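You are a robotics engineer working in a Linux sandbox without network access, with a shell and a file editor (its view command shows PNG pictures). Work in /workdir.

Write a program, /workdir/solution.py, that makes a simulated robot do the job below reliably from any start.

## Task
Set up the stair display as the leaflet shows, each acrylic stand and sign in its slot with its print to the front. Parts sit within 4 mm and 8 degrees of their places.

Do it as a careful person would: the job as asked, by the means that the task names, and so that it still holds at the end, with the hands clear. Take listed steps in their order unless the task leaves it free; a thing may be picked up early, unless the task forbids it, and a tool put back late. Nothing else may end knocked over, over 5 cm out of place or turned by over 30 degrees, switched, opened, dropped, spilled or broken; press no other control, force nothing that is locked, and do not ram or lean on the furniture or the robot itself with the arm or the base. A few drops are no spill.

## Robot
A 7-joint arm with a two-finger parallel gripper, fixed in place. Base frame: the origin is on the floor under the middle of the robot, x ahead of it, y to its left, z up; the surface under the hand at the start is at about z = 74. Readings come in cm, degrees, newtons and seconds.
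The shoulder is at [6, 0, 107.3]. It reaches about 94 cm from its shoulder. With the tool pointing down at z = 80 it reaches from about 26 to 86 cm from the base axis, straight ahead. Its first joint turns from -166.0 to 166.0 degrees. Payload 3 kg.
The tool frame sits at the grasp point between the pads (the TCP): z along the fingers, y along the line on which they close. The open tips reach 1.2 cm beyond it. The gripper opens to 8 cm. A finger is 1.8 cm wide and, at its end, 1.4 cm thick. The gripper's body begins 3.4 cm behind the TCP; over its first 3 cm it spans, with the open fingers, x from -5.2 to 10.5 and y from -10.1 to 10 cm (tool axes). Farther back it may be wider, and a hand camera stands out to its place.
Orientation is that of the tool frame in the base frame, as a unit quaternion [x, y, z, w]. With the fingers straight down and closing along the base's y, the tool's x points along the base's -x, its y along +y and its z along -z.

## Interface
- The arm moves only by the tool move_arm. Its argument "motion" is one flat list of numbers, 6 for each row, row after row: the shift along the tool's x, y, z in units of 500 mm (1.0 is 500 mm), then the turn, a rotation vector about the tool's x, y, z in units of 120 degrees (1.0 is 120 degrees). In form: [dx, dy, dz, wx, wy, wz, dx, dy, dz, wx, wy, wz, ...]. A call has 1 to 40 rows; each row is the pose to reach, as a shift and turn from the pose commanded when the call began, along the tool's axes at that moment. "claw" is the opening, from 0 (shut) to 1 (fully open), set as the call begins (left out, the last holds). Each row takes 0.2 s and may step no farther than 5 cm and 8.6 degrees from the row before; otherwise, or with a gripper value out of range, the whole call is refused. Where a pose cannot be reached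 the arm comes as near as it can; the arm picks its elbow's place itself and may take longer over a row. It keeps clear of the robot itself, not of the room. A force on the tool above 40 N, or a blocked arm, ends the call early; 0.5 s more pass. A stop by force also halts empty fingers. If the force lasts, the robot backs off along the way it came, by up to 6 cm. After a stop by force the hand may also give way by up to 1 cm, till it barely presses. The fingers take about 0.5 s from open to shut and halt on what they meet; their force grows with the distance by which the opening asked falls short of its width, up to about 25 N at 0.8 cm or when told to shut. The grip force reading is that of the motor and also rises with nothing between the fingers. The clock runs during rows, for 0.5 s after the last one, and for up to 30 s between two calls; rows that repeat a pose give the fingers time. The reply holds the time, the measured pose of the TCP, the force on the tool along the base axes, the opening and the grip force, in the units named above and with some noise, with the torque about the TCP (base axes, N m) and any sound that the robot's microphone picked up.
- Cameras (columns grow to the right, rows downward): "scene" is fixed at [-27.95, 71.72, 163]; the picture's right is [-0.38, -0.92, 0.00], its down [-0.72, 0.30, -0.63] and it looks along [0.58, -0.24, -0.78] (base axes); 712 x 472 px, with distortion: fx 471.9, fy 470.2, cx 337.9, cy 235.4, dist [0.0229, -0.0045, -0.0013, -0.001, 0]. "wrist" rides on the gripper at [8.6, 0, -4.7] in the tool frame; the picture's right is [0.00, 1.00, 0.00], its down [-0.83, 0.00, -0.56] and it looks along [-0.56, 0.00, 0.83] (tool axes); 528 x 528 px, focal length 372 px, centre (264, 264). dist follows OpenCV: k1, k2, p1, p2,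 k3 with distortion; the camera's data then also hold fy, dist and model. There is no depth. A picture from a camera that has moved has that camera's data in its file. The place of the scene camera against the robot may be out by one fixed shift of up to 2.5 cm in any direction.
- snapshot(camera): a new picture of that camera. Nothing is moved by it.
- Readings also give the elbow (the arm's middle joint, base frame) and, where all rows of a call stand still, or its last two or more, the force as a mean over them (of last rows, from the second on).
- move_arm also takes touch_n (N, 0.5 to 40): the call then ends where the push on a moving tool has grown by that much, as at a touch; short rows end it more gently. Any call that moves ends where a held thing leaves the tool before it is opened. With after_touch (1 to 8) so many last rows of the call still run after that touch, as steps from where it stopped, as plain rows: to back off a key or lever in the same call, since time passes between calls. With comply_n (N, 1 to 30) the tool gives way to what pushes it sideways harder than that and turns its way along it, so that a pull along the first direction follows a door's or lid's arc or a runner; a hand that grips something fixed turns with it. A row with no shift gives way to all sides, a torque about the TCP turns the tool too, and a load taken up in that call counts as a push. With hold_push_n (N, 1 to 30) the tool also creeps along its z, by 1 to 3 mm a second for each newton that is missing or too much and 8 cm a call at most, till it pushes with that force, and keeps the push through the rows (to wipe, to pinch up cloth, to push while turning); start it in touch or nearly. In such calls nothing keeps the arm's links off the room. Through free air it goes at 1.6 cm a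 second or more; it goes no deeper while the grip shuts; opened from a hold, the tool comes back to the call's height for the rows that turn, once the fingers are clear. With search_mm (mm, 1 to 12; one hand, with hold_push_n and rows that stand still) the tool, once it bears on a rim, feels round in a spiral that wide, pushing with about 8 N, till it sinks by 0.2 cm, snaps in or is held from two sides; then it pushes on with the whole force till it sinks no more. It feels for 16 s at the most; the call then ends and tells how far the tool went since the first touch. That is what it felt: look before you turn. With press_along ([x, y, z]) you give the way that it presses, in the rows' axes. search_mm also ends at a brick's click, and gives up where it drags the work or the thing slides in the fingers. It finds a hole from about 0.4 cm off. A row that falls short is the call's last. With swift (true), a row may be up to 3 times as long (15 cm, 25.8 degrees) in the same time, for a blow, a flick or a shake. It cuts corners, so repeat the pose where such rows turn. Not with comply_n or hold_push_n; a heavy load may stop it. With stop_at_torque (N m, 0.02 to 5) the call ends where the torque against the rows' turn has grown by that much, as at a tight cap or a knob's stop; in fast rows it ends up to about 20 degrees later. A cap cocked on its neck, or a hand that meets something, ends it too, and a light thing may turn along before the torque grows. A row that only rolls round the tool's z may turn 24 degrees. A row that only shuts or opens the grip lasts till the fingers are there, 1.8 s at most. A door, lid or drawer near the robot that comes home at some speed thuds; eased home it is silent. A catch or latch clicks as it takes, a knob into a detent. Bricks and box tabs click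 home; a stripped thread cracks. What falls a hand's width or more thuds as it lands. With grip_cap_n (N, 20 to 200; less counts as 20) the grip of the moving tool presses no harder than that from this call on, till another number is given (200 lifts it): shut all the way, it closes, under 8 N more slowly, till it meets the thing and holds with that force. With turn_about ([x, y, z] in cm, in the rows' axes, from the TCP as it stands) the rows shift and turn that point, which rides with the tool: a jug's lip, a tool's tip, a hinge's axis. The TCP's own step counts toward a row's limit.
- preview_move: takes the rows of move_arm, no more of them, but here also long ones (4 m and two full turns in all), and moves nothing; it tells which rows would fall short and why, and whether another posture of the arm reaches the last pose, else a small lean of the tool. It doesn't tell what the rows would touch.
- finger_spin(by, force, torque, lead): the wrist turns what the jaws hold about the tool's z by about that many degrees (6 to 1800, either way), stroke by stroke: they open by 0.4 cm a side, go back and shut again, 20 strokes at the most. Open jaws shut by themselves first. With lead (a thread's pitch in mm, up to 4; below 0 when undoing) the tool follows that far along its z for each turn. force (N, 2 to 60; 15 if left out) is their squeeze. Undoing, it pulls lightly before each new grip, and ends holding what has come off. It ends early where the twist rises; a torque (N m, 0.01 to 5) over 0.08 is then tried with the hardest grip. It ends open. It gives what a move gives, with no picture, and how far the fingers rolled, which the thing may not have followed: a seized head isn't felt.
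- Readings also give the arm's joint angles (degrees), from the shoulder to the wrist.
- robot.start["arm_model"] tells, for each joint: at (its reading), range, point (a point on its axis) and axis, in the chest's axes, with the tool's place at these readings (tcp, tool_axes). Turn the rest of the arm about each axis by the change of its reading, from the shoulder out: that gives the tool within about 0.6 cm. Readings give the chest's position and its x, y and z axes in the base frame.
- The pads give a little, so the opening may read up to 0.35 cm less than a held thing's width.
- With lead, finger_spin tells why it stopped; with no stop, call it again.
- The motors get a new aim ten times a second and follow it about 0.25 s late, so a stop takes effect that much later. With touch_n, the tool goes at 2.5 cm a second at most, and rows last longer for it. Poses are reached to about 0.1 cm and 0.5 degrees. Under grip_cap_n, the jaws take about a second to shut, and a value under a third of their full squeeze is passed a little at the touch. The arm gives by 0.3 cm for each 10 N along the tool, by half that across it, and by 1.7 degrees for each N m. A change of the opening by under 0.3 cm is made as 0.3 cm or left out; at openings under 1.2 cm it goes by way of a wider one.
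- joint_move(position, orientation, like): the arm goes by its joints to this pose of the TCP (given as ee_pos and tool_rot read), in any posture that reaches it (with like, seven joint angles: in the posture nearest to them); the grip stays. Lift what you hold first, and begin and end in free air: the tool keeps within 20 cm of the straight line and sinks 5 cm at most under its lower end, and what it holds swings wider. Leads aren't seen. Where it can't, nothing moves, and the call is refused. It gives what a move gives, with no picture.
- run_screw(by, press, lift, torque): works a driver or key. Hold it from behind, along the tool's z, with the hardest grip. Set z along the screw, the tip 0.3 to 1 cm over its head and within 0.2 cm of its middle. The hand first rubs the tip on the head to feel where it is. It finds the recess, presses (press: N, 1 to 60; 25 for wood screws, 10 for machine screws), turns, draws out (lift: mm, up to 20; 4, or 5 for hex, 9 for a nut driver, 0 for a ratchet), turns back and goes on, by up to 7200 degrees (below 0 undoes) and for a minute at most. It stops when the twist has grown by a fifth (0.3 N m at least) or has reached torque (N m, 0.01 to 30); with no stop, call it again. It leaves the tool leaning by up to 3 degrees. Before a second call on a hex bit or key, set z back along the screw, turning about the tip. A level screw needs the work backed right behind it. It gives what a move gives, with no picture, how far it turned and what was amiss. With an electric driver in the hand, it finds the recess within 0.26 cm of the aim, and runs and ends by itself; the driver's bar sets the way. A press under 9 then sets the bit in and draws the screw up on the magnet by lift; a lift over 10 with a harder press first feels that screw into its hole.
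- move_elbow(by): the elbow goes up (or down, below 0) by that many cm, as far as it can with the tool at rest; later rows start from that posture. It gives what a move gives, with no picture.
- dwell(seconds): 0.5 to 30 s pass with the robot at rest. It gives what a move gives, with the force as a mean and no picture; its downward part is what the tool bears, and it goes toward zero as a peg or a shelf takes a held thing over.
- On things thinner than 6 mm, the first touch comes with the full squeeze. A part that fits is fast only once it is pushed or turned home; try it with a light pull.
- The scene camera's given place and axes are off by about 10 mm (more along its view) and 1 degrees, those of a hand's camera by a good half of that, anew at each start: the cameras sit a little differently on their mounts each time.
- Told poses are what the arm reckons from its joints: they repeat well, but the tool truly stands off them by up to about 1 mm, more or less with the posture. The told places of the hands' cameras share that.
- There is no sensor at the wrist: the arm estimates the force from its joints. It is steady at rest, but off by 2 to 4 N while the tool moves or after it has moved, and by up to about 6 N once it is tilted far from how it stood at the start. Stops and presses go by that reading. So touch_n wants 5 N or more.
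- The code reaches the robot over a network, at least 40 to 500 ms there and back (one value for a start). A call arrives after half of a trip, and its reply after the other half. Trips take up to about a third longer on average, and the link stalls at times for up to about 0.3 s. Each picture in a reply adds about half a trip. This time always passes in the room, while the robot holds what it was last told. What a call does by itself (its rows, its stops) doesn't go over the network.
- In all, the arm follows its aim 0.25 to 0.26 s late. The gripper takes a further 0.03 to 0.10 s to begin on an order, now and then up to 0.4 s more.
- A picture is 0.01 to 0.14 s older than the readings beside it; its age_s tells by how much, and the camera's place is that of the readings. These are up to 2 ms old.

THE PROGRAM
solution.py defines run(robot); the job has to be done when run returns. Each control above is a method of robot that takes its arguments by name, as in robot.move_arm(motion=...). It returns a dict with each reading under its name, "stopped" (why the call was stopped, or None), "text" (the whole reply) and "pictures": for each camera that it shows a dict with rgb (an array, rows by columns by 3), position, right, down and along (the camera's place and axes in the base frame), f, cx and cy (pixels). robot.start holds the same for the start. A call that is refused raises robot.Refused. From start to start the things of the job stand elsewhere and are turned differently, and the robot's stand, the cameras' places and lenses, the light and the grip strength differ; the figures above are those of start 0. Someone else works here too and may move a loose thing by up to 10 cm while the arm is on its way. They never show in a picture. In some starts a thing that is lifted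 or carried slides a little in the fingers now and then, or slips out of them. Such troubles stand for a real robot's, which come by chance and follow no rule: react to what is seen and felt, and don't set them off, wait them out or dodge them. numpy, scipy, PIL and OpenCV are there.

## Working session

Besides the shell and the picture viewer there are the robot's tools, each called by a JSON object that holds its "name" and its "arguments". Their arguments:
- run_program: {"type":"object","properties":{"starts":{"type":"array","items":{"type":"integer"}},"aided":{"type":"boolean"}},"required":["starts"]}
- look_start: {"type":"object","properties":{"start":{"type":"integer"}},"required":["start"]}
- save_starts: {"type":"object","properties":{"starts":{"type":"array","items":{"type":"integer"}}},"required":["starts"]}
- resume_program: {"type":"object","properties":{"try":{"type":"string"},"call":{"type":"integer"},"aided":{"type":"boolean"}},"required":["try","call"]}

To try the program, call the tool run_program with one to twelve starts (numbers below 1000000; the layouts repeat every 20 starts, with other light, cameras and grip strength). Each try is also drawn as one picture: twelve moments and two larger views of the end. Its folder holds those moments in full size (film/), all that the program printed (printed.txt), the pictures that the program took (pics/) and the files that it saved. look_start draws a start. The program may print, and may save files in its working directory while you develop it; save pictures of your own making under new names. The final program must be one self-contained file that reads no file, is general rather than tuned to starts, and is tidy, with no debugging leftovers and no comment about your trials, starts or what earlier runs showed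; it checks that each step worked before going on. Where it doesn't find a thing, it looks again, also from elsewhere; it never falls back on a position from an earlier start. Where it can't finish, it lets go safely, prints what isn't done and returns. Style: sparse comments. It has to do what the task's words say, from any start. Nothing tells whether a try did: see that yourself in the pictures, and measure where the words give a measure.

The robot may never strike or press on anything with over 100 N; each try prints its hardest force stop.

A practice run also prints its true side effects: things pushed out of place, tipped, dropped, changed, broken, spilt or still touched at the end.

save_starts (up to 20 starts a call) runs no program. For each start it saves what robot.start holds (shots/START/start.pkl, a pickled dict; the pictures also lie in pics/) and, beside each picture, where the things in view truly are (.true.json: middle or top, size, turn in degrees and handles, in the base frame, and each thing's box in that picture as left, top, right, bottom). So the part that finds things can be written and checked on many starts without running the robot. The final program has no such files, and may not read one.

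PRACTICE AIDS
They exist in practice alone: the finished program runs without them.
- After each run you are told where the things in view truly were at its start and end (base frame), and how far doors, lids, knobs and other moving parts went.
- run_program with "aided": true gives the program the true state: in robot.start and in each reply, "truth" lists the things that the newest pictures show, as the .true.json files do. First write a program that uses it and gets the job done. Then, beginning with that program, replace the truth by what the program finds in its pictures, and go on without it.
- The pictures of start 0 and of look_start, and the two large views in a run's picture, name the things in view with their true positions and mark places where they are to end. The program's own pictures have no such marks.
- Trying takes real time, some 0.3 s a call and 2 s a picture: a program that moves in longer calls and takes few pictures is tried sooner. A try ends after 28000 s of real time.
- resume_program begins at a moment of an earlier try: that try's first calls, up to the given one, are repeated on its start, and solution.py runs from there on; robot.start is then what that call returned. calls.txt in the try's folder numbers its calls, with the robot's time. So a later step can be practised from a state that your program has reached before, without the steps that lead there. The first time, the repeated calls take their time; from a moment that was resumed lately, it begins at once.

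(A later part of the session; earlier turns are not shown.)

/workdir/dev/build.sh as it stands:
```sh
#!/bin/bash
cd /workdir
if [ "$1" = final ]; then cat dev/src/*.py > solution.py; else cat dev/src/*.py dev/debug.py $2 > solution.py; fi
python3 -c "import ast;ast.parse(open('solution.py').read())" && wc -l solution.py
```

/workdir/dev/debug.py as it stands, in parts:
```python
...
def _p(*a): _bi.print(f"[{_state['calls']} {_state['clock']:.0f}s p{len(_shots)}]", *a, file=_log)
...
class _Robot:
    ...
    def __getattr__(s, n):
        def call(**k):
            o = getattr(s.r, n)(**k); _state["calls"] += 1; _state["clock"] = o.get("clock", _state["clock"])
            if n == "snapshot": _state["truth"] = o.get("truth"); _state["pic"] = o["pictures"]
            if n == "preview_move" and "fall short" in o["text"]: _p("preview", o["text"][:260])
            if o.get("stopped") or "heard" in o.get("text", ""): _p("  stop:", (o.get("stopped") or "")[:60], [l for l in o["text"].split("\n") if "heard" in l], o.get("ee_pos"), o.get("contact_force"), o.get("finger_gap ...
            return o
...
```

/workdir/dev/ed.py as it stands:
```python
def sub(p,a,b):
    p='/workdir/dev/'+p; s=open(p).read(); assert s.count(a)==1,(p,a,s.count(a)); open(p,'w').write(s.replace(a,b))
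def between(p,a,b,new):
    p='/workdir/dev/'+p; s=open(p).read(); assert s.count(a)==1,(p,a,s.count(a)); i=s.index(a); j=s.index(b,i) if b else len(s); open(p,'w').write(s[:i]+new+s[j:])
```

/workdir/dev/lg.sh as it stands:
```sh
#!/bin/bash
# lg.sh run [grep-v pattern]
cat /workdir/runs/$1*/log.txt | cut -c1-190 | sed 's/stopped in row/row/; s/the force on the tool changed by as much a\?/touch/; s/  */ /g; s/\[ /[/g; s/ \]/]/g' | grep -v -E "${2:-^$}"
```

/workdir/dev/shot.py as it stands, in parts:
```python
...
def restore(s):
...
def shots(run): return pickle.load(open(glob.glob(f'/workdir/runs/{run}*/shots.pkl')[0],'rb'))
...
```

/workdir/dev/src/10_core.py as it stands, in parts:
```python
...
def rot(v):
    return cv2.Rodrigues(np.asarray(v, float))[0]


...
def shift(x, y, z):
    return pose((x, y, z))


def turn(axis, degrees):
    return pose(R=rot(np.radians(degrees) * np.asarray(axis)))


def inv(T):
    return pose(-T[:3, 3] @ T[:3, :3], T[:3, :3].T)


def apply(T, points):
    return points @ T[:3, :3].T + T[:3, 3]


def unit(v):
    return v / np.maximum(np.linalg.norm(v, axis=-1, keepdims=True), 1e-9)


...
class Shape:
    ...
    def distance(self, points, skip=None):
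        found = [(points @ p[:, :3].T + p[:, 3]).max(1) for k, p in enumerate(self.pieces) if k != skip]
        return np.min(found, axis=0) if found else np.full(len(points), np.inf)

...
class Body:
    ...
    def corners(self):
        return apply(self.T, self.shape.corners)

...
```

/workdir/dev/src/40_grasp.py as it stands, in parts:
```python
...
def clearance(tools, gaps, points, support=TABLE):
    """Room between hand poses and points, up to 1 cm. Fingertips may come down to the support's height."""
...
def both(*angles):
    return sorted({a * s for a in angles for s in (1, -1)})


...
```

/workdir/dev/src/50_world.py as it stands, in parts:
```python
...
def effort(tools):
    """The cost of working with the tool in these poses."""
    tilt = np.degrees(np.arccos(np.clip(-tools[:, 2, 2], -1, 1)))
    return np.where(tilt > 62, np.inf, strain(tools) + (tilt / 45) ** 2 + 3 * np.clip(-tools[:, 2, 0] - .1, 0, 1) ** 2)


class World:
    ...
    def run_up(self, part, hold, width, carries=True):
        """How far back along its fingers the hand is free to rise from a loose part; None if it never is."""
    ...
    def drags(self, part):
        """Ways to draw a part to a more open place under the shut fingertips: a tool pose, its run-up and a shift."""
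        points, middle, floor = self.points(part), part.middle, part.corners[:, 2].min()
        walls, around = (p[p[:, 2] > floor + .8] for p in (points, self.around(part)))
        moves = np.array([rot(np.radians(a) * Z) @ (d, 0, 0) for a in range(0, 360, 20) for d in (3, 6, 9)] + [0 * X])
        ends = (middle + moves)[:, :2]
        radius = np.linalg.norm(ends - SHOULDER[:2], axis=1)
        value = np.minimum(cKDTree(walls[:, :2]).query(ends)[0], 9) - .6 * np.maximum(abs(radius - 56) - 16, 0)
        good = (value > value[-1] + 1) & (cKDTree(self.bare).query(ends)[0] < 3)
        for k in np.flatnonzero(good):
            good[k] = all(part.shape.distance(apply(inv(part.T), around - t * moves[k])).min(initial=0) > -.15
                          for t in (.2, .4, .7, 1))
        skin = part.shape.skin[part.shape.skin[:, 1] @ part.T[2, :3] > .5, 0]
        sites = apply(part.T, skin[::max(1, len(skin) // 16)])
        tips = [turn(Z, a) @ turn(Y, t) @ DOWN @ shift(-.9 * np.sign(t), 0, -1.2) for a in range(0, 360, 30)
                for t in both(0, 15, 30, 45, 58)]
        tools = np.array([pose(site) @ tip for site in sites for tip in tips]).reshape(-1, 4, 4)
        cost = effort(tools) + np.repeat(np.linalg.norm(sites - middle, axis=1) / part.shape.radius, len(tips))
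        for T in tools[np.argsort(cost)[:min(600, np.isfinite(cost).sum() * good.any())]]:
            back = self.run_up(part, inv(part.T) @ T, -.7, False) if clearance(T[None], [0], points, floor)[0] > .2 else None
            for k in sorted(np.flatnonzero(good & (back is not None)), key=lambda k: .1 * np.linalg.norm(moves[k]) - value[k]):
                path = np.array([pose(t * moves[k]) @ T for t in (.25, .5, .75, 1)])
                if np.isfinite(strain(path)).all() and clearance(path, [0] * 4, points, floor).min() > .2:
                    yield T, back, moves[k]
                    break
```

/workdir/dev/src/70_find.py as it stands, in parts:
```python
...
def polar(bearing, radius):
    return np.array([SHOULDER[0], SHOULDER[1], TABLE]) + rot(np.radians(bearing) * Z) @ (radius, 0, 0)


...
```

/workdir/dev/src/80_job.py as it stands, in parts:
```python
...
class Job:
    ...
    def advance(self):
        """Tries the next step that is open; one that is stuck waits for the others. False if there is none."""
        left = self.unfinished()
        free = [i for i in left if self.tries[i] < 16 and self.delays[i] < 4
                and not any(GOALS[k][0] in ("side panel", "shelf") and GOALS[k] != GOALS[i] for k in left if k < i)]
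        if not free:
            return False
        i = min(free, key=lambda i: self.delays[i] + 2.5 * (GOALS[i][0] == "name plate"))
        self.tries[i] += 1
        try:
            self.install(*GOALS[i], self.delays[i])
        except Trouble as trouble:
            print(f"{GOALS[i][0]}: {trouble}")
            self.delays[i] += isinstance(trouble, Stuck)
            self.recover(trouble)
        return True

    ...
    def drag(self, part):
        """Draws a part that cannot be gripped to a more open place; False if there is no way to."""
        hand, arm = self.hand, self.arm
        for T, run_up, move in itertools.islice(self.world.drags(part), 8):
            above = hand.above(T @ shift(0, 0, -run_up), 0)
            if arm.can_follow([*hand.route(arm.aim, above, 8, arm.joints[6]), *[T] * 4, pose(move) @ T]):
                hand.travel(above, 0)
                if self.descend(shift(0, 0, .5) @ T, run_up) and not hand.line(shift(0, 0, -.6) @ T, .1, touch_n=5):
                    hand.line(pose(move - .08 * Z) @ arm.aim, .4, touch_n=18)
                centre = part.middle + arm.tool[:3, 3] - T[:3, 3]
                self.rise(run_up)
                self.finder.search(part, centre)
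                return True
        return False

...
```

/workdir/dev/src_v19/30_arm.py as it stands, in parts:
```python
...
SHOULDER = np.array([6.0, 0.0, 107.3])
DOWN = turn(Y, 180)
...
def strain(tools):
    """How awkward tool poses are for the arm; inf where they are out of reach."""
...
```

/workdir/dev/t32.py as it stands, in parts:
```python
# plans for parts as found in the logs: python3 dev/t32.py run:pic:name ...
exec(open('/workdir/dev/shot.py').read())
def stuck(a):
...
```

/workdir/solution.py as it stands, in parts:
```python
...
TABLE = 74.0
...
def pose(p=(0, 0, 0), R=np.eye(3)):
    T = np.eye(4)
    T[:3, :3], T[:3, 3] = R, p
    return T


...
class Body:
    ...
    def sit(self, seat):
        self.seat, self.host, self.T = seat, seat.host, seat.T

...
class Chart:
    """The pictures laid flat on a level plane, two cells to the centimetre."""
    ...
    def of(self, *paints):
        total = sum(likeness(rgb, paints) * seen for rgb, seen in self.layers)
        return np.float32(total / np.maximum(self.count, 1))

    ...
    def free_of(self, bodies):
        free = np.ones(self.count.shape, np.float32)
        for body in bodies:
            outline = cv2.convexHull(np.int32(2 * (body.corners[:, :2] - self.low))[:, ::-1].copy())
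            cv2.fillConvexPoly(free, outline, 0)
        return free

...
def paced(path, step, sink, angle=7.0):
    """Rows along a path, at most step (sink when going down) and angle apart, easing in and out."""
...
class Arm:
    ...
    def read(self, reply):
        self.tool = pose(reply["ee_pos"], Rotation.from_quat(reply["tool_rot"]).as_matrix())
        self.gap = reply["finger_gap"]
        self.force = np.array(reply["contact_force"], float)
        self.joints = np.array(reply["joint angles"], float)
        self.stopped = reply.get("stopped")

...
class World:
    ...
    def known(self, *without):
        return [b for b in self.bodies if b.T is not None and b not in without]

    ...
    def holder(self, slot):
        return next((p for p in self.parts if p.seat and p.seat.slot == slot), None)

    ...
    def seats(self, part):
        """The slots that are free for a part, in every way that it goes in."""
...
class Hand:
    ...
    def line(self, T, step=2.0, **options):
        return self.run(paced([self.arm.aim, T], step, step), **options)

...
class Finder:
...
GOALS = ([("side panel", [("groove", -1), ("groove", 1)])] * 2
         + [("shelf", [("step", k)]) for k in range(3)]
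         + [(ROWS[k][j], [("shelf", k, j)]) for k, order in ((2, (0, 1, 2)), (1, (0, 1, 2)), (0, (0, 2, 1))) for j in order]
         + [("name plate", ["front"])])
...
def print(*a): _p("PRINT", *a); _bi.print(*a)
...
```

```bash
cd /workdir && cat > dev/res.py <<'EOF'
# python3 dev/res.py run pic [extra hook] : builds solution.py that goes on from that picture of that run; prints the call to resume from
import base64,subprocess
exec(open('/workdir/dev/shot.py').read())
run,i=sys.argv[1],int(sys.argv[2]); S=shots(run); k=[j for j,s in enumerate(S) if s['poses'][0] is not None][0]
V=[restore(dict(s,mount=S[-1]['mount'],balance=S[-1]['balance']))[0] for s in S[:k]]; w0=restore(S[k+6])[1]
chart=Chart(V,TABLE,(-95,-95),(100,95))
ground = np.maximum(cv2.blur(chart.of("table"), (5, 5)), maximum_filter(1 - chart.free_of(w0.known()), 9))
inner = cv2.erode(ground, cv2.getStructuringElement(cv2.MORPH_ELLIPSE, (29, 29)))
s=S[i-1]; nx=S[min(i,len(S)-1)]
st=dict(bare=(chart.low + 2 * np.argwhere(inner[::4, ::4] > .4)).tolist(),mount=s['mount'].tolist(),balance=np.array(s['balance']).tolist(),
  poses=[None if T is None else T.tolist() for T in s['poses']],seats=[x and (x[0],x[2].tolist()) for x in s['seats']],last=(s['tool'][:3,3] if len(sys.argv)<4 else np.array(eval(sys.argv[3]),float)).tolist())
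open('/tmp/hook.py','w').write('_st='+repr(st)+'''
def _survey(self):
    w=self.world; self.hand.mount=np.array(_st['mount']); self.hand.balance=np.float32(_st['balance']); w.bare=np.array(_st['bare'])
    for b,T in zip(w.bodies,_st['poses']): b.T=None if T is None else np.array(T); b.last=np.array(_st['last']) if T is None else None
    for p,s in zip(w.parts,_st['seats']):
        if s: p.sit(min([q for q in w.seats(p) if q.slot==s[0]],key=lambda q:abs(q.local-np.array(s[1])).max()))
    if _only: GOALS[:]=[g for g in GOALS if g[0] in _only or all(w.holder(x) and w.holder(x).seat.proper for x in g[1])]
Finder.survey=_survey
_only='''+repr(sys.argv[4].split(',') if len(sys.argv)>4 else None)+'\n')
subprocess.run(['dev/build.sh','dev','/tmp/hook.py']); print('call',s['call'],[b.name for b,T in zip(World().bodies,s['poses']) if T is None])
EOF
grep -n -E "found|LETGO|slipped" runs/019_start8[059]/log.txt | cut -c1-120; python3 dev/res.py 019_start80 32 "(50.5,79.6,76.6)" "side panel"; sed -n 95,103p runs/019_start80/calls.txt | cut -c1-150
```

```text
runs/019_start80/log.txt:13:[29 64s p11] PRINT LETGO side panel [39. 70. 93.] 16/33
runs/019_start80/log.txt:25:[42 86s p16] found side panel [40.98 61.06 77.08] [   3.   -22.3 -122.8] None [{'name': 'ste
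runs/019_start80/log.txt:56:[89 174s p27] PRINT side panel: the side panel slipped out of the fingers
runs/019_start80/log.txt:66:[100 193s p32] found side panel [50.54 79.61 76.59] [  3.2  13.6 -44. ] None [{'name': 'step
runs/019_start85/log.txt:23:[46 92s p15] PRINT LETGO side panel [27. 72. 84.] 5/26
runs/019_start85/log.txt:34:[59 113s p20] found side panel [25.58 65.6  75.72] [-161.    19.8  -10.4] None [{'name': 'st
runs/019_start85/log.txt:210:[314 552s p78] PRINT LETGO name plate [55. 36. 83.] 10/17
runs/019_start85/log.txt:218:[327 575s p83] found name plate [54.43 36.45 76.23] [  -7.9 -123.6  123.3] None [{'name': '
runs/019_start89/log.txt:13:[29 65s p11] PRINT LETGO side panel [70. 54. 83.] 1/16
runs/019_start89/log.txt:24:[42 99s p16] found side panel [70.21 54.27 80.58] [ 71.9 -65.  -65. ] ('rack', -1) [{'name':
runs/019_start89/log.txt:68:[94 188s p30] found side panel [55.69 32.32 81.11] [89.8  6.9 -1.6] None [{'name': 'stepped 
runs/019_start89/log.txt:117:[170 321s p45] PRINT LETGO shelf [53. 52. 86.] 7/18
runs/019_start89/log.txt:127:[183 348s p50] found shelf [53.33 51.55 74.5 ] [  0.    0.  -85.9] None [{'name': 'slotted 
runs/019_start89/log.txt:154:[223 415s p58] PRINT cloud: the cloud slipped out of the fingers
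runs/019_start89/log.txt:161:[234 435s p63] found cloud [64.02  2.77 78.42] [-37.  -84.2  35.5] None [{'name': 'cloud ac
runs/019_start89/log.txt:199:[274 504s p71] PRINT LETGO cat [58.  1. 90.] 9/19
runs/019_start89/log.txt:209:[287 533s p76] found cat [58.4   1.52 78.97] [ 70.6 -67.6 -67.2] None [{'name': 'cat acryli
runs/019_start89/log.txt:269:[367 676s p95] PRINT LETGO bird [63.  6. 90.] 7/13
runs/019_start89/log.txt:279:[380 709s p100] found bird [60.3   6.35 76.54] [ 105.8 -101.4  -38.5] None [{'name': 'bird 
runs/019_start89/log.txt:293:[388 726s p101] PRINT LETGO price [ 67. -15.  81.] 2/18
runs/019_start89/log.txt:303:[401 750s p106] found price [ 67.47 -14.82  77.71] [ 70.2 -67.8 -67.8] ('tray', 8) [{'name'
runs/019_start89/log.txt:322:[426 797s p111] PRINT LETGO name plate [74. -7. 84.] 4/20
runs/019_start89/log.txt:332:[439 825s p116] found name plate [74.44 -6.58 77.01] [ 70.2 -67.9 -67.8] tray [{'name': 'na
1989 solution.py
call 100 ['side panel']
95 186.1 s move_arm
96 186.2 s snapshot
97 190.6 s move_arm
98 190.6 s snapshot
99 192.6 s move_arm
100 192.7 s snapshot
101 196.8 s move_arm
102 196.8 s snapshot
103 200.4 s move_arm
```

{"name": "resume_program", "arguments": {"try": "019_start80", "call": 100, "aided": true}}

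```text
start 80: the program ran to its end; ended at 1017 s after 420 calls; force stops 0; side effects: none; picture: runs/020_start80/film.png
truly, at the start (base frame, cm): display base middle [46.6, 53.7, 75.1], turned 36.0 degrees; stepped side panel middle [35.7, 77.5, 80.6], turned -34.0 degrees; stepped side panel middle [39.1, 82.4, 80.6], turned -34.0 degrees; slotted shelf middle [7.8, 62.7, 74.5], turned -44.0 degrees; slotted shelf middle [15.3, 64.1, 74.5], turned -45.0 degrees; slotted shelf middle [22.1, 72.1, 74.5], turned -32.0 degrees; frog acrylic stand middle [58.6, 21.8, 77.9], turned -46.0 degrees; price sign middle [69.5, 21.2, 77.7], turned -46.0 degrees; bird acrylic stand middle [58.5, 32.8, 77.7], turned -46.0 degrees; cat acrylic stand middle [58.7, 10.8, 78.0], turned -46.0 degrees; rabbit acrylic stand middle [64.0, 27.0, 78.3], turned -46.0 degrees; bear acrylic stand middle [47.6, 22.4, 77.9], turned -46.0 degrees; cloud acrylic stand middle [64.1, 16.0, 77.7], turned -46.0 degrees; star acrylic stand middle [53.2, 16.6, 78.0], turned -46.0 degrees; fish acrylic stand middle [53.1, 27.5, 77.7], turned -46.0 degrees; name plate middle [69.3, 32.0, 77.0], turned -46.0 degrees
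truly, at the end (base frame, cm): display base middle [46.6, 53.7, 75.1], turned 36.0 degrees; stepped side panel middle [50.9, 80.3, 76.4], turned -34.0 degrees; stepped side panel middle [37.2, 48.2, 80.4], turned 126.0 degrees; slotted shelf middle [7.8, 62.7, 74.5], turned -44.0 degrees; slotted shelf middle [15.3, 64.1, 74.5], turned -45.0 degrees; slotted shelf middle [22.1, 72.1, 74.5], turned -32.0 degrees; frog acrylic stand middle [58.6, 21.8, 77.9], turned -46.0 degrees; price sign middle [69.5, 21.2, 77.7], turned -46.0 degrees; bird acrylic stand middle [58.5, 32.8, 77.7], turned -46.0 degrees; cat acrylic stand middle [58.7, 10.8, 78.0], turned -46.0 degrees; rabbit acrylic stand middle [64.0, 27.0, 78.3], turned -46.0 degrees; bear acrylic stand middle [47.6, 22.4, 77.9], turned -46.0 degrees; cloud acrylic stand middle [64.1, 16.0, 77.7], turned -46.0 degrees; star acrylic stand middle [53.2, 16.6, 78.0], turned -46.0 degrees; fish acrylic stand middle [53.1, 27.5, 77.7], turned -46.0 degrees; name plate middle [69.3, 32.0, 77.0], turned -46.0 degrees
side panel: no way to grip it
Not in place: side panel
```

```bash
cd /workdir && dev/lg.sh 020_start80 "fit |pose_from" | cut -c1-170 | head -50; python3 dev/shot.py 020_start80 a 4,5,9,10 1 2
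```

```text
[0 0s p0] SEARCH side panel [50.5 79.6 76.6]
[10 207s p5] found side panel [50.53 79.59 76.56] [3.2 13.6 -43.9] None [{'name': 'stepped side panel', 'centre': [50.6, 79.8, 76.4], 'size': [15.6, 0.8, 11.2], 'yaw': -4
[10 207s p5] PRINT side panel: no way to grip it
[10 207s p5] SEARCH side panel [50.5 79.6 76.6]
[20 223s p10] found side panel [50.53 79.59 76.57] [3.1 13.6 -43.9] None [{'name': 'stepped side panel', 'centre': [50.6, 79.8, 76.4], 'size': [15.6, 0.8, 11.2], 'yaw': -
[25 236s p10] stop: row 9: touch [] [47.37, 73.65, 77.42] [0.0, -0.1, 0.5] 0.0
[27 243s p10] SEARCH side panel [59. 76.5 76.5]
[37 260s p15] found side panel [50.78 79.62 76.55] [3.4 13.4 -42.2] None [{'name': 'stepped side panel', 'centre': [50.9, 79.8, 76.3], 'size': [15.6, 0.8, 11.2], 'yaw': -
[37 260s p15] DRAG side panel True
[37 260s p15] SEARCH side panel [50.8 79.6 76.6]
[47 277s p20] found side panel [50.78 79.6 76.54] [3.4 13.4 -42.2] None [{'name': 'stepped side panel', 'centre': [50.9, 79.8, 76.3], 'size': [15.6, 0.8, 11.2], 'yaw': -4
[52 290s p20] stop: row 11: touch [] [47.77, 73.62, 77.29] [-0.2, 0.1, 0.5] 0.0
[54 296s p20] SEARCH side panel [59.2 76.5 76.4]
[64 314s p25] found side panel [50.68 79.81 76.58] [3.8 13.8 -39.5] None [{'name': 'stepped side panel', 'centre': [50.8, 80.0, 76.4], 'size': [15.6, 0.8, 11.2], 'yaw': -
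[64 314s p25] DRAG side panel True
[64 314s p25] SEARCH side panel [50.7 79.8 76.6]
[74 330s p30] found side panel [50.7 79.81 76.58] [3.7 13.8 -39.5] None [{'name': 'stepped side panel', 'centre': [50.8, 80.0, 76.4], 'size': [15.6, 0.8, 11.2], 'yaw': -4
[79 343s p30] stop: row 11: touch [] [47.82, 73.7, 77.37] [-0.5, -0.9, 0.7] 0.0
[81 350s p30] SEARCH side panel [59.2 76.7 76.6]
[91 367s p35] found side panel [50.65 79.92 76.6] [4. 14. -38.4] None [{'name': 'stepped side panel', 'centre': [50.7, 80.1, 76.4], 'size': [15.6, 0.8, 11.2], 'yaw': -39.
[91 367s p35] DRAG side panel True
[91 367s p35] SEARCH side panel [50.6 79.9 76.6]
[101 383s p40] found side panel [50.66 79.92 76.59] [3.9 13.9 -38.4] None [{'name': 'stepped side panel', 'centre': [50.7, 80.1, 76.4], 'size': [15.6, 0.8, 11.2], 'yaw': 
[106 396s p40] stop: row 10: touch [] [47.92, 73.71, 77.34] [-1.0, 0.5, -0.1] 0.0
[108 402s p40] SEARCH side panel [55.3 76. 76.6]
[118 420s p45] found side panel [50.64 79.96 76.57] [3.8 13.9 -37.9] None [{'name': 'stepped side panel', 'centre': [50.7, 80.1, 76.4], 'size': [15.6, 0.8, 11.2], 'yaw': 
[118 420s p45] DRAG side panel True
[118 420s p45] SEARCH side panel [50.6 80. 76.6]
[128 436s p50] found side panel [50.66 79.95 76.58] [4. 14. -37.8] None [{'name': 'stepped side panel', 'centre': [50.7, 80.1, 76.4], 'size': [15.6, 0.8, 11.2], 'yaw': -3
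[133 449s p50] stop: row 10: touch [] [47.99, 73.73, 77.37] [-1.0, -2.2, 0.3] 0.0
[135 454s p50] SEARCH side panel [55.2 76.1 76.6]
[145 473s p55] found side panel [50.64 80. 76.57] [4. 13.9 -37.3] None [{'name': 'stepped side panel', 'centre': [50.7, 80.1, 76.4], 'size': [15.6, 0.8, 11.2], 'yaw': -38
[145 473s p55] DRAG side panel True
[145 473s p55] SEARCH side panel [50.6 80. 76.6]
[155 489s p60] found side panel [50.66 79.97 76.59] [4.1 14. -37.3] None [{'name': 'stepped side panel', 'centre': [50.7, 80.1, 76.4], 'size': [15.6, 0.8, 11.2], 'yaw': -
[160 502s p60] stop: row 9: touch [] [47.97, 73.72, 77.34] [-0.9, -0.6, 1.0] 0.0
[162 507s p60] SEARCH side panel [55.2 76.1 76.6]
[172 526s p65] found side panel [50.65 80.02 76.58] [4. 13.9 -37.] None [{'name': 'stepped side panel', 'centre': [50.7, 80.2, 76.4], 'size': [15.6, 0.8, 11.2], 'yaw': -3
[172 526s p65] DRAG side panel True
[172 526s p65] SEARCH side panel [50.6 80. 76.6]
[182 542s p70] found side panel [50.67 79.98 76.6] [4.2 14.1 -37.] None [{'name': 'stepped side panel', 'centre': [50.7, 80.2, 76.4], 'size': [15.6, 0.8, 11.2], 'yaw': -3
[187 555s p70] stop: row 8: touch [] [48.06, 73.75, 77.38] [0.4, -0.9, 2.1] 0.0
[189 560s p70] SEARCH side panel [55.3 76.2 76.6]
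[199 578s p75] found side panel [50.61 80.07 76.58] [4.1 14.1 -36.3] None [{'name': 'stepped side panel', 'centre': [50.7, 80.2, 76.4], 'size': [15.6, 0.8, 11.2], 'yaw': 
[199 578s p75] DRAG side panel True
[199 578s p75] SEARCH side panel [50.6 80.1 76.6]
[209 594s p80] found side panel [50.65 80.03 76.61] [4.3 14.2 -36.3] None [{'name': 'stepped side panel', 'centre': [50.7, 80.2, 76.4], 'size': [15.6, 0.8, 11.2], 'yaw': 
[214 608s p80] stop: row 10: touch [] [48.07, 73.82, 77.4] [-0.2, 1.2, 0.9] 0.0
[216 614s p80] SEARCH side panel [57.6 74.2 76.6]
[226 632s p85] found side panel [50.59 80.11 76.62] [4.3 14.2 -35.7] None [{'name': 'stepped side panel', 'centre': [50.7, 80.3, 76.4], 'size': [15.6, 0.8, 11.2], 'yaw': 
```

View /workdir/v/a.png

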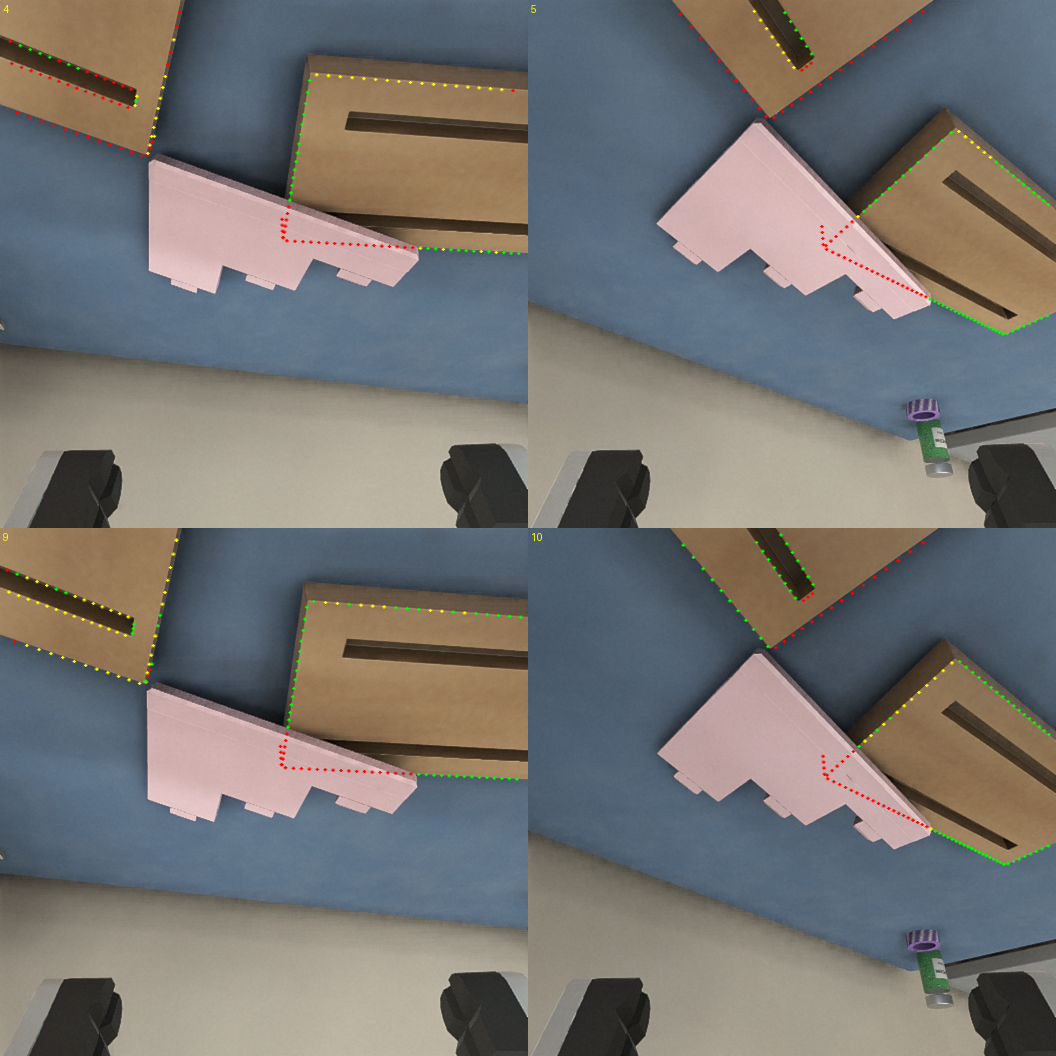

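```bash
cd /workdir && cat > /tmp/e3.py <<'EOF'
exec(open('/workdir/dev/ed.py').read())
J='src/80_job.py'
sub(J,'''                    hand.line(pose(move - .08 * Z) @ arm.aim, .4, touch_n=18)
''','''                    push = dict(hold_push_n=7, press_along=(-arm.aim[2, :3]).tolist())
                    arm.run([arm.aim] * 4 + paced([arm.aim, pose(move) @ arm.aim], .3, .3), **push)
''')
sub('debug.py','''            if o.get("stopped") or "heard"''','''            if "hold_push_n" in k: _p("  push", o["text"][:600].replace("\\n", " "))
            if o.get("stopped") or "heard"''')
EOF
python3 /tmp/e3.py; sed -i 's/self.tries\[i\] < 16/self.tries[i] < 16/' dev/src/80_job.py; python3 dev/res.py 019_start80 32 "(50.5,79.6,76.6)" "side panel"; sed -i 's/self.tries\[i\] < 16/self.tries[i] < 7/' solution.py
```

```text
1991 solution.py
call 100 ['side panel']
```

{"name": "resume_program", "arguments": {"try": "019_start80", "call": 100, "aided": true}}

```text
start 80: the program ran to its end; ended at 535 s after 176 calls; force stops 0; side effects: none; picture: runs/021_start80/film.png
truly, at the start (base frame, cm): display base middle [46.6, 53.7, 75.1], turned 36.0 degrees; stepped side panel middle [35.7, 77.5, 80.6], turned -34.0 degrees; stepped side panel middle [39.1, 82.4, 80.6], turned -34.0 degrees; slotted shelf middle [7.8, 62.7, 74.5], turned -44.0 degrees; slotted shelf middle [15.3, 64.1, 74.5], turned -45.0 degrees; slotted shelf middle [22.1, 72.1, 74.5], turned -32.0 degrees; frog acrylic stand middle [58.6, 21.8, 77.9], turned -46.0 degrees; price sign middle [69.5, 21.2, 77.7], turned -46.0 degrees; bird acrylic stand middle [58.5, 32.8, 77.7], turned -46.0 degrees; cat acrylic stand middle [58.7, 10.8, 78.0], turned -46.0 degrees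; rabbit acrylic stand middle [64.0, 27.0, 78.3], turned -46.0 degrees; bear acrylic stand middle [47.6, 22.4, 77.9], turned -46.0 degrees; cloud acrylic stand middle [64.1, 16.0, 77.7], turned -46.0 degrees; star acrylic stand middle [53.2, 16.6, 78.0], turned -46.0 degrees; fish acrylic stand middle [53.1, 27.5, 77.7], turned -46.0 degrees; name plate middle [69.3, 32.0, 77.0], turned -46.0 degrees
truly, at the end (base frame, cm): display base middle [46.6, 53.4, 75.1], turned 35.0 degrees; stepped side panel middle [58.8, 75.8, 74.4], turned -23.0 degrees; stepped side panel middle [37.2, 48.1, 80.4], turned 125.0 degrees; slotted shelf middle [7.8, 62.7, 74.5], turned -44.0 degrees; slotted shelf middle [15.3, 64.1, 74.5], turned -45.0 degrees; slotted shelf middle [22.1, 72.1, 74.5], turned -32.0 degrees; frog acrylic stand middle [58.6, 21.8, 77.9], turned -46.0 degrees; price sign middle [69.5, 21.2, 77.7], turned -46.0 degrees; bird acrylic stand middle [58.5, 32.8, 77.7], turned -46.0 degrees; cat acrylic stand middle [58.7, 10.8, 78.0], turned -46.0 degrees; rabbit acrylic stand middle [64.0, 27.0, 78.3], turned -46.0 degrees; bear acrylic stand middle [47.6, 22.4, 77.9], turned -46.0 degrees; cloud acrylic stand middle [64.1, 16.0, 77.7], turned -46.0 degrees; star acrylic stand middle [53.2, 16.6, 78.0], turned -46.0 degrees; fish acrylic stand middle [53.1, 27.5, 77.7], turned -46.0 degrees; name plate middle [69.3, 32.0, 77.0], turned -46.0 degrees
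side panel: no way to grip it
Not in place: side panel
```

```bash
cd /workdir && dev/lg.sh 021_start80 "fit |pose_from|SEARCH" | cut -c1-120 | head -50; grep push runs/021*/log.txt | head -2
```

```text
[10 207s p5] found side panel [50.52 79.59 76.58] [3.3 13.6 -43.9] None [{'name': 'stepped side panel', 'centre': [50.6,
[10 207s p5] PRINT side panel: no way to grip it
[20 224s p10] found side panel [50.52 79.6 76.59] [3.1 13.6 -43.9] None [{'name': 'stepped side panel', 'centre': [50.6,
[25 237s p10] stop: row 9: touch [] [47.3, 73.68, 77.42] [-0.2, -0.7, 1.0] 0.0
[26 244s p10] push clock: 244.3 ee_pos: [55.66, 70.65, 75.53] tool_rot: [0.836, 0.485, 0.224, -0.129] contact_force: [-8
[37 264s p15] found side panel [50.39 80.48 76.57] [3. 14.4 -23.] None [{'name': 'stepped side panel', 'centre': [50.5, 
[37 264s p15] DRAG side panel True
[47 279s p20] found side panel [50.41 80.48 76.56] [3.1 14.3 -23.1] None [{'name': 'stepped side panel', 'centre': [50.5
[52 291s p20] stop: row 6: touch [] [49.03, 73.92, 77.41] [-0.1, -0.9, 1.6] 0.0
[53 299s p20] push clock: 299.0 ee_pos: [55.68, 68.42, 75.51] tool_rot: [0.836, 0.482, 0.226, -0.132] contact_force: [-8
[64 318s p25] found side panel [50.49 80.56 76.49] [2.4 13.9 -18.6] None [{'name': 'stepped side panel', 'centre': [50.6
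[64 318s p25] DRAG side panel True
[74 333s p30] found side panel [50.51 80.55 76.49] [2.4 13.9 -18.6] None [{'name': 'stepped side panel', 'centre': [50.6
[90 365s p35] found side panel [50.89 80.33 76.45] [3. 13.5 -23.9] None [{'name': 'stepped side panel', 'centre': [51.0,
[90 365s p35] DRAG side panel True
[100 381s p40] found side panel [50.9 80.34 76.46] [3. 13.5 -23.9] None [{'name': 'stepped side panel', 'centre': [51.0,
[105 394s p40] stop: row 8: touch [] [49.38, 73.83, 77.33] [-0.4, -1.0, 1.1] 0.0
[106 402s p40] push clock: 401.9 ee_pos: [56.0, 68.37, 75.5] tool_rot: [0.834, 0.485, 0.225, -0.134] contact_force: [-7.
[117 421s p45] found side panel [52.29 79.63 76.17] [2.4 11.4 -22.9] None [{'name': 'stepped side panel', 'centre': [52.
[117 421s p45] DRAG side panel True
[127 436s p50] found side panel [52.3 79.62 76.17] [2.4 11.4 -22.9] None [{'name': 'stepped side panel', 'centre': [52.4
[132 448s p50] stop: row 4: touch [] [48.25, 75.12, 78.23] [-1.8, -1.0, 1.2] 0.0
[133 455s p50] push clock: 455.3 ee_pos: [54.97, 69.62, 75.52] tool_rot: [0.835, 0.484, 0.225, -0.131] contact_force: [-
[144 474s p55] found side panel [56.44 77.18 74.4] [0. 0. -23.4] None [{'name': 'stepped side panel', 'centre': [56.5, 7
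[144 474s p55] DRAG side panel True
[154 489s p60] found side panel [56.45 77.17 74.6] [0.1 -0.1 -23.4] None [{'name': 'stepped side panel', 'centre': [56.5
[159 502s p60] stop: row 7: touch [] [50.1, 73.53, 75.9] [-0.6, 0.3, 1.1] 0.0
[160 506s p60] push clock: 506.1 ee_pos: [52.29, 71.76, 75.82] tool_rot: [0.836, 0.483, 0.226, -0.134] contact_force: [-
[171 525s p65] found side panel [58.69 75.63 74.4] [0. 0. -23.] None [{'name': 'stepped side panel', 'centre': [58.8, 75
[171 525s p65] DRAG side panel True
[171 525s p65] INSPECT
[176 535s p67] PRINT Not in place: side panel
[176 535s p67] real 288 cpu 44
[26 244s p10]   push clock: 244.3 ee_pos: [55.66, 70.65, 75.53] tool_rot: [0.836, 0.485, 0.224, -0.129] contact_force: [-8.9, 0.3, 6.9] wrist_torque: [0.06, -0.03, -0.05] finger_gap: 0.0 grip_force: 33.9 joint angles: [44.2, 81.6, 20.8, 45.5, -27.2, 26.2, -176.6] elbow: [27.22, 24.69, 104.3] joints allow a turn about the tool's z of: [320.0, -40.0] chest position: [-0.02, -0.02, 107.28] chest axes: [[1.0, 0.0, 0.0003], [0.0, 1.0, 0.0002], [-0.0003, -0.0002, 1.0]]
[53 299s p20]   push clock: 299.0 ee_pos: [55.68, 68.42, 75.51] tool_rot: [0.836, 0.482, 0.226, -0.132] contact_force: [-8.0, 3.7, 7.4] wrist_torque: [-0.27, 0.07, -0.13] finger_gap: 0.0 grip_force: 34.0 joint angles: [40.6, 75.6, 20.3, 57.9, -29.8, 20.3, -173.6] elbow: [28.78, 23.38, 107.7] joints allow a turn about the tool's z of: [330.0, -40.0] chest position: [-0.02, -0.01, 107.28] chest axes: [[1.0, 0.0, 0.0003], [0.0, 1.0, 0.0001], [-0.0003, -0.0001, 1.0]]
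```

```bash
cd /workdir && cat > /tmp/e4.py <<'EOF'
exec(open('/workdir/dev/ed.py').read())
W='src/50_world.py'
between(W,'''        skin = part.shape.skin[''',None,'''        sites = part.shape.skin[part.shape.skin[:, 1, 2] * part.T[2, 2] > .5, 0]
        inner = sites * (1, 1, 0) + part.shape.middle * Z
        sites = apply(part.T, sites[np.all([part.shape.distance(inner + .7 * d) < .01 for d in (X, Y, -X, -Y)], axis=0)])
        tips = [turn(Z, a) @ turn(Y, t) @ DOWN @ shift(-.9 * np.sign(t), 0, -1.2) for a in range(0, 360, 30)
                for t in both(0, 15, 30, 45, 58)]
        tools = np.array([pose(site) @ tip for site in sites for tip in tips]).reshape(-1, 4, 4)
        cost = effort(tools) + np.repeat(np.linalg.norm(sites - middle, axis=1) / part.shape.radius, len(tips))
        for i in np.argsort(cost)[:min(1500, np.isfinite(cost).sum() * good.any())]:
            T = tools[i]
            back = self.run_up(part, inv(part.T) @ T, -.7, False) if clearance(T[None], [0], points, floor)[0] > .2 else None
            # Pulled, a part trails the fingers; pushed, it swings round.
            worth = value - .1 * np.linalg.norm(moves, axis=1) + .3 * unit(moves) @ (sites[i // len(tips)] - middle)
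            for k in sorted(np.flatnonzero(good & (back is not None)), key=lambda k: -worth[k]):
                path = np.array([pose(t * moves[k]) @ T for t in (.25, .5, .75, 1)])
                if np.isfinite(strain(path)).all() and clearance(path, [0] * 4, points, floor).min() > .2:
                    yield T, back, moves[k]
                    break
''')
sub('debug.py','''_p("  push", o["text"][:600].replace("\\n", " "))''','''_p("  push", o["ee_pos"], o["contact_force"])''')
EOF
python3 /tmp/e4.py; python3 dev/t32.py 019_start80:32:panel 019_start81:192:bird 019_start89:100:bird; python3 dev/shot.py 019_start89 a 99,100 1 2;  python3 dev/shot.py 019_start81 b 191,192 1 2; python3 -c "
import cv2,numpy as np; cv2.imwrite('v/a.png',np.vstack([cv2.imread('v/a.png'),cv2.imread('v/b.png')]))"; python3 dev/res.py 019_start80 32 "(50.5,79.6,76.6)" "side panel"
```

```text
[874, 874, 874, 874, 874, 874, 874, 896, 874, 1272, 1488, 1212]
019_start80:32:panel [50.5 79.6 76.6] spots [[73.0, -3.0], [83.0, 7.0], [-3.0, 89.0]]
   drag [48.2 73.9 77.3] tilt 30.0 [ 6.9 -5.8  0. ]
   time 0.0 0.1
019_start81:192:bird [40.1 45.6 76.4] spots [[5.0, 61.0], [73.0, 1.0], [-7.0, 69.0]]
   time 0.5 6.3
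019_start89:100:bird [60.3  6.4 76.5] spots [[49.0, -35.0], [45.0, 51.0], [63.0, -35.0]]
   time 0.3 0.0
1995 solution.py
call 100 ['side panel']
```

View /workdir/v/a.png

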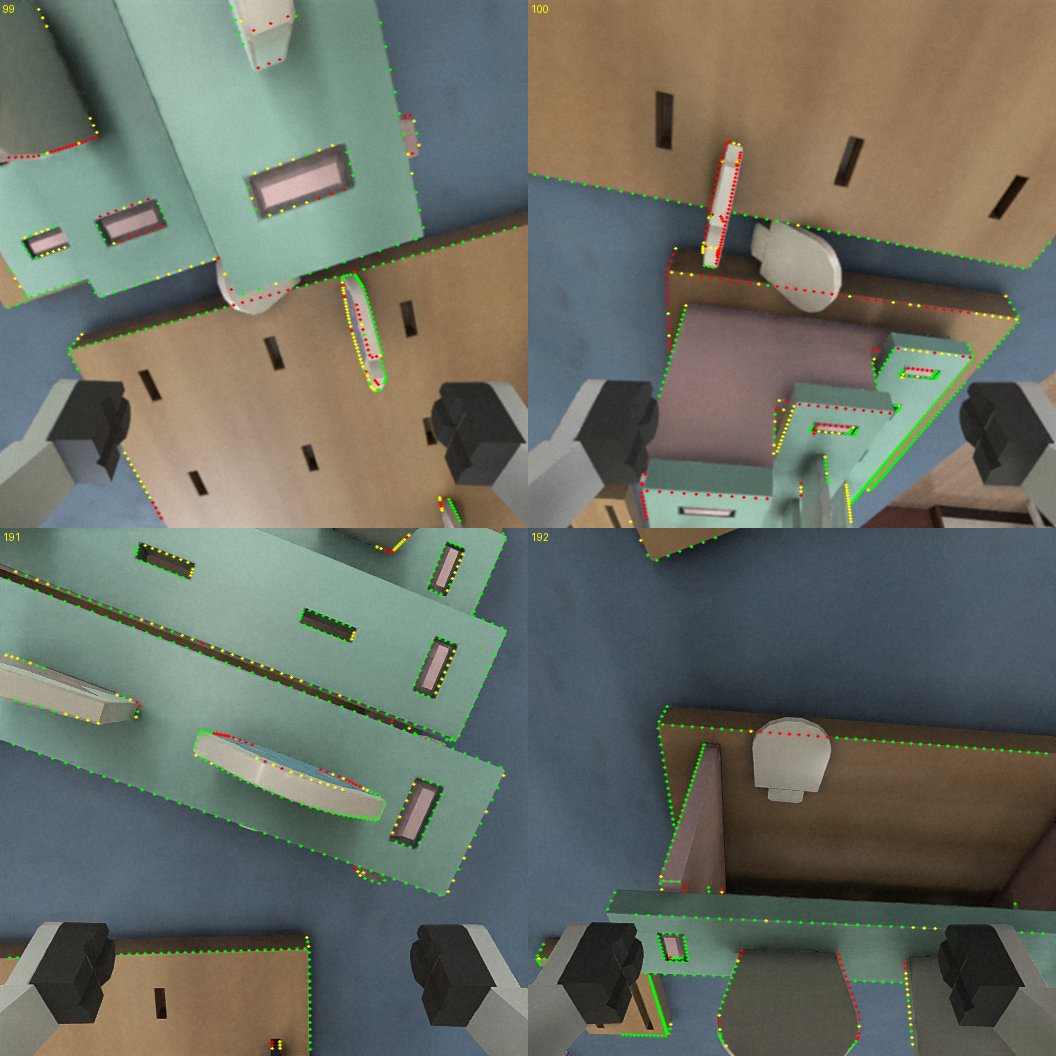

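{"name": "resume_program", "arguments": {"try": "019_start80", "call": 100, "aided": true}}

```text
start 80: the program ran to its end; ended at 324 s after 72 calls; force stops 0; side effects: none; picture: runs/022_start80/film.png
truly, at the start (base frame, cm): display base middle [46.6, 53.7, 75.1], turned 36.0 degrees; stepped side panel middle [35.7, 77.5, 80.6], turned -34.0 degrees; stepped side panel middle [39.1, 82.4, 80.6], turned -34.0 degrees; slotted shelf middle [7.8, 62.7, 74.5], turned -44.0 degrees; slotted shelf middle [15.3, 64.1, 74.5], turned -45.0 degrees; slotted shelf middle [22.1, 72.1, 74.5], turned -32.0 degrees; frog acrylic stand middle [58.6, 21.8, 77.9], turned -46.0 degrees; price sign middle [69.5, 21.2, 77.7], turned -46.0 degrees; bird acrylic stand middle [58.5, 32.8, 77.7], turned -46.0 degrees; cat acrylic stand middle [58.7, 10.8, 78.0], turned -46.0 degrees; rabbit acrylic stand middle [64.0, 27.0, 78.3], turned -46.0 degrees; bear acrylic stand middle [47.6, 22.4, 77.9], turned -46.0 degrees; cloud acrylic stand middle [64.1, 16.0, 77.7], turned -46.0 degrees; star acrylic stand middle [53.2, 16.6, 78.0], turned -46.0 degrees; fish acrylic stand middle [53.1, 27.5, 77.7], turned -46.0 degrees; name plate middle [69.3, 32.0, 77.0], turned -46.0 degrees
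truly, at the end (base frame, cm): display base middle [46.6, 53.7, 75.1], turned 36.0 degrees; stepped side panel middle [56.9, 75.4, 74.4], turned -44.0 degrees; stepped side panel middle [37.2, 48.2, 80.4], turned 126.0 degrees; slotted shelf middle [7.8, 62.7, 74.5], turned -44.0 degrees; slotted shelf middle [15.3, 64.1, 74.5], turned -45.0 degrees; slotted shelf middle [22.1, 72.1, 74.5], turned -32.0 degrees; frog acrylic stand middle [58.6, 21.8, 77.9], turned -46.0 degrees; price sign middle [69.5, 21.2, 77.7], turned -46.0 degrees; bird acrylic stand middle [58.5, 32.8, 77.7], turned -46.0 degrees; cat acrylic stand middle [58.7, 10.8, 78.0], turned -46.0 degrees; rabbit acrylic stand middle [64.0, 27.0, 78.3], turned -46.0 degrees; bear acrylic stand middle [47.6, 22.4, 77.9], turned -46.0 degrees; cloud acrylic stand middle [64.1, 16.0, 77.7], turned -46.0 degrees; star acrylic stand middle [53.2, 16.6, 78.0], turned -46.0 degrees; fish acrylic stand middle [53.1, 27.5, 77.7], turned -46.0 degrees; name plate middle [69.3, 32.0, 77.0], turned -46.0 degrees
side panel: no way to grip it
side panel: no way to grip it
side panel: no way to grip it
side panel: no way to grip it
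Not in place: side panel
```

```bash
cd /workdir && dev/lg.sh 022_start80 "fit |pose_from|SEARCH" | cut -c1-120 | head -60
```

```text
[10 207s p5] found side panel [50.53 79.6 76.58] [3.2 13.6 -43.9] None [{'name': 'stepped side panel', 'centre': [50.6, 
[10 207s p5] PRINT side panel: no way to grip it
[20 224s p10] found side panel [50.53 79.61 76.58] [3.2 13.6 -43.9] None [{'name': 'stepped side panel', 'centre': [50.6
[25 236s p10] stop: row 5: touch [] [48.15, 73.86, 77.7] [-0.9, 0.0, 1.6] 0.0
[26 244s p10] push [54.99, 68.25, 75.76] [-0.9, 4.3, 4.1]
[37 264s p15] found side panel [56.83 75.27 74.61] [0.1 -0.1 -43.8] None [{'name': 'stepped side panel', 'centre': [56.9
[37 264s p15] DRAG side panel True
[47 280s p20] found side panel [56.84 75.27 74.61] [0.1 -0.1 -43.8] None [{'name': 'stepped side panel', 'centre': [56.9
[47 280s p20] DRAG side panel False
[47 280s p20] PRINT side panel: no way to grip it
[57 297s p25] found side panel [56.84 75.28 74.4] [0. 0. -43.8] None [{'name': 'stepped side panel', 'centre': [56.9, 75
[57 297s p25] DRAG side panel False
[57 297s p25] PRINT side panel: no way to grip it
[67 313s p30] found side panel [56.82 75.28 74.62] [0.1 -0.1 -43.7] None [{'name': 'stepped side panel', 'centre': [56.9
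[67 313s p30] DRAG side panel False
[67 313s p30] PRINT side panel: no way to grip it
[67 313s p30] INSPECT
[72 324s p32] PRINT Not in place: side panel
[72 324s p32] real 113 cpu 20
```

```bash
cd /workdir && cat > /tmp/c2.py <<'EOF'
exec(open('/workdir/dev/t32.py').read())
w,part=stuck('019_start80:32:panel')
w2=restore(shots('022_start80')[-1])[1]
part.T=[p for p in w2.panels if not p.seat][0].T
self=w
points, middle, floor = self.points(part), part.middle, part.corners[:, 2].min()
print(middle, np.sort(np.linalg.norm(part.corners[:,:2]-SHOULDER[:2],axis=1))[:8])
walls, around = (p[p[:, 2] > floor + .8] for p in (points, self.around(part)))
moves = np.array([rot(np.radians(a) * Z) @ (d, 0, 0) for a in range(0, 360, 20) for d in (3, 6, 9)] + [0 * X])
ends = (middle + moves)[:, :2]
radius = np.linalg.norm(ends - SHOULDER[:2], axis=1)
value = np.minimum(cKDTree(walls[:, :2]).query(ends)[0], 9) - .6 * np.maximum(abs(radius - 56) - 16, 0)
good = (value > value[-1] + 1) & (cKDTree(self.bare).query(ends)[0] < 3)
for k in np.flatnonzero(good): print(moves[k].round(1),(value[k]-value[-1]).round(1),[round(part.shape.distance(apply(inv(part.T), around - t * moves[k])).min(initial=0),2) for t in (.2,.4,.7,1)])
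for t in (0,15,30,40,45,50,58,62,70):
  for a in (0,180):
    ok=[r for r in np.arange(70,95,.25) if np.isfinite(strain(np.array([pose(polar(0,r))@turn(Y,-t)@turn(Z,a)@DOWN@shift(0,0,-1.2)])))[0]]
    print(t,a,max(ok,default=None),end=' | ')
EOF
python3 /tmp/c2.py
```

```text
[56.82385131 75.27508986 74.6174374 ] [84.27929875 84.28035638 84.55951232 84.56162859 86.99705823 86.99806729
 87.24915684 87.24915684]
0 0 79.25 | 0 180 79.25 | 15 0 84.0 | 15 180 84.0 | 30 0 87.25 | 30 180 87.25 | 40 0 88.5 | 40 180 88.5 | 45 0 88.75 | 45 180 88.75 | 50 0 None | 50 180 None | 58 0 None | 58 180 None | 62 0 None | 62 180 None | 70 0 None | 70 180 None | 
```

```bash
cd /workdir && cat >> /tmp/c2.py <<'EOF'
print()
d=cKDTree(self.bare).query(ends)[0]
for k in np.argsort(-value)[:12]: print(moves[k].round(1),(value[k]-value[-1]).round(1),d[k].round(1))
im=np.zeros((800,800,3),np.uint8)
P=lambda p:(int(400-4*p[1]),int(600-4*p[0]))
for p in self.bare: cv2.circle(im,P(p),2,(255,200,0),-1)
for p in self.points()[::3]: cv2.circle(im,P(p),1,(0,0,255),-1)
cv2.imwrite('v/a.png',im)
EOF
python3 /tmp/c2.py | tail -12
```

```text
[ 2.3 -1.9  0. ] 0.7 0.4
[ 2.8 -1.   0. ] 0.7 1.0
[ 3.  -5.2  0. ] 0.7 1.2
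[ 1.5 -2.6  0. ] 0.3 0.7
[ 4.6 -3.9  0. ] 0.2 0.6
[3. 0. 0.] 0.2 0.9
[0. 0. 0.] 0.0 0.3
[-8.5 -3.1  0. ] -0.1 1.0
[ 0.5 -3.   0. ] -0.2 0.8
[ 1.  -5.9  0. ] -0.3 0.9
[2.8 1.  0. ] -0.3 0.9
[ 1.6 -8.9  0. ] -0.4 0.8
```

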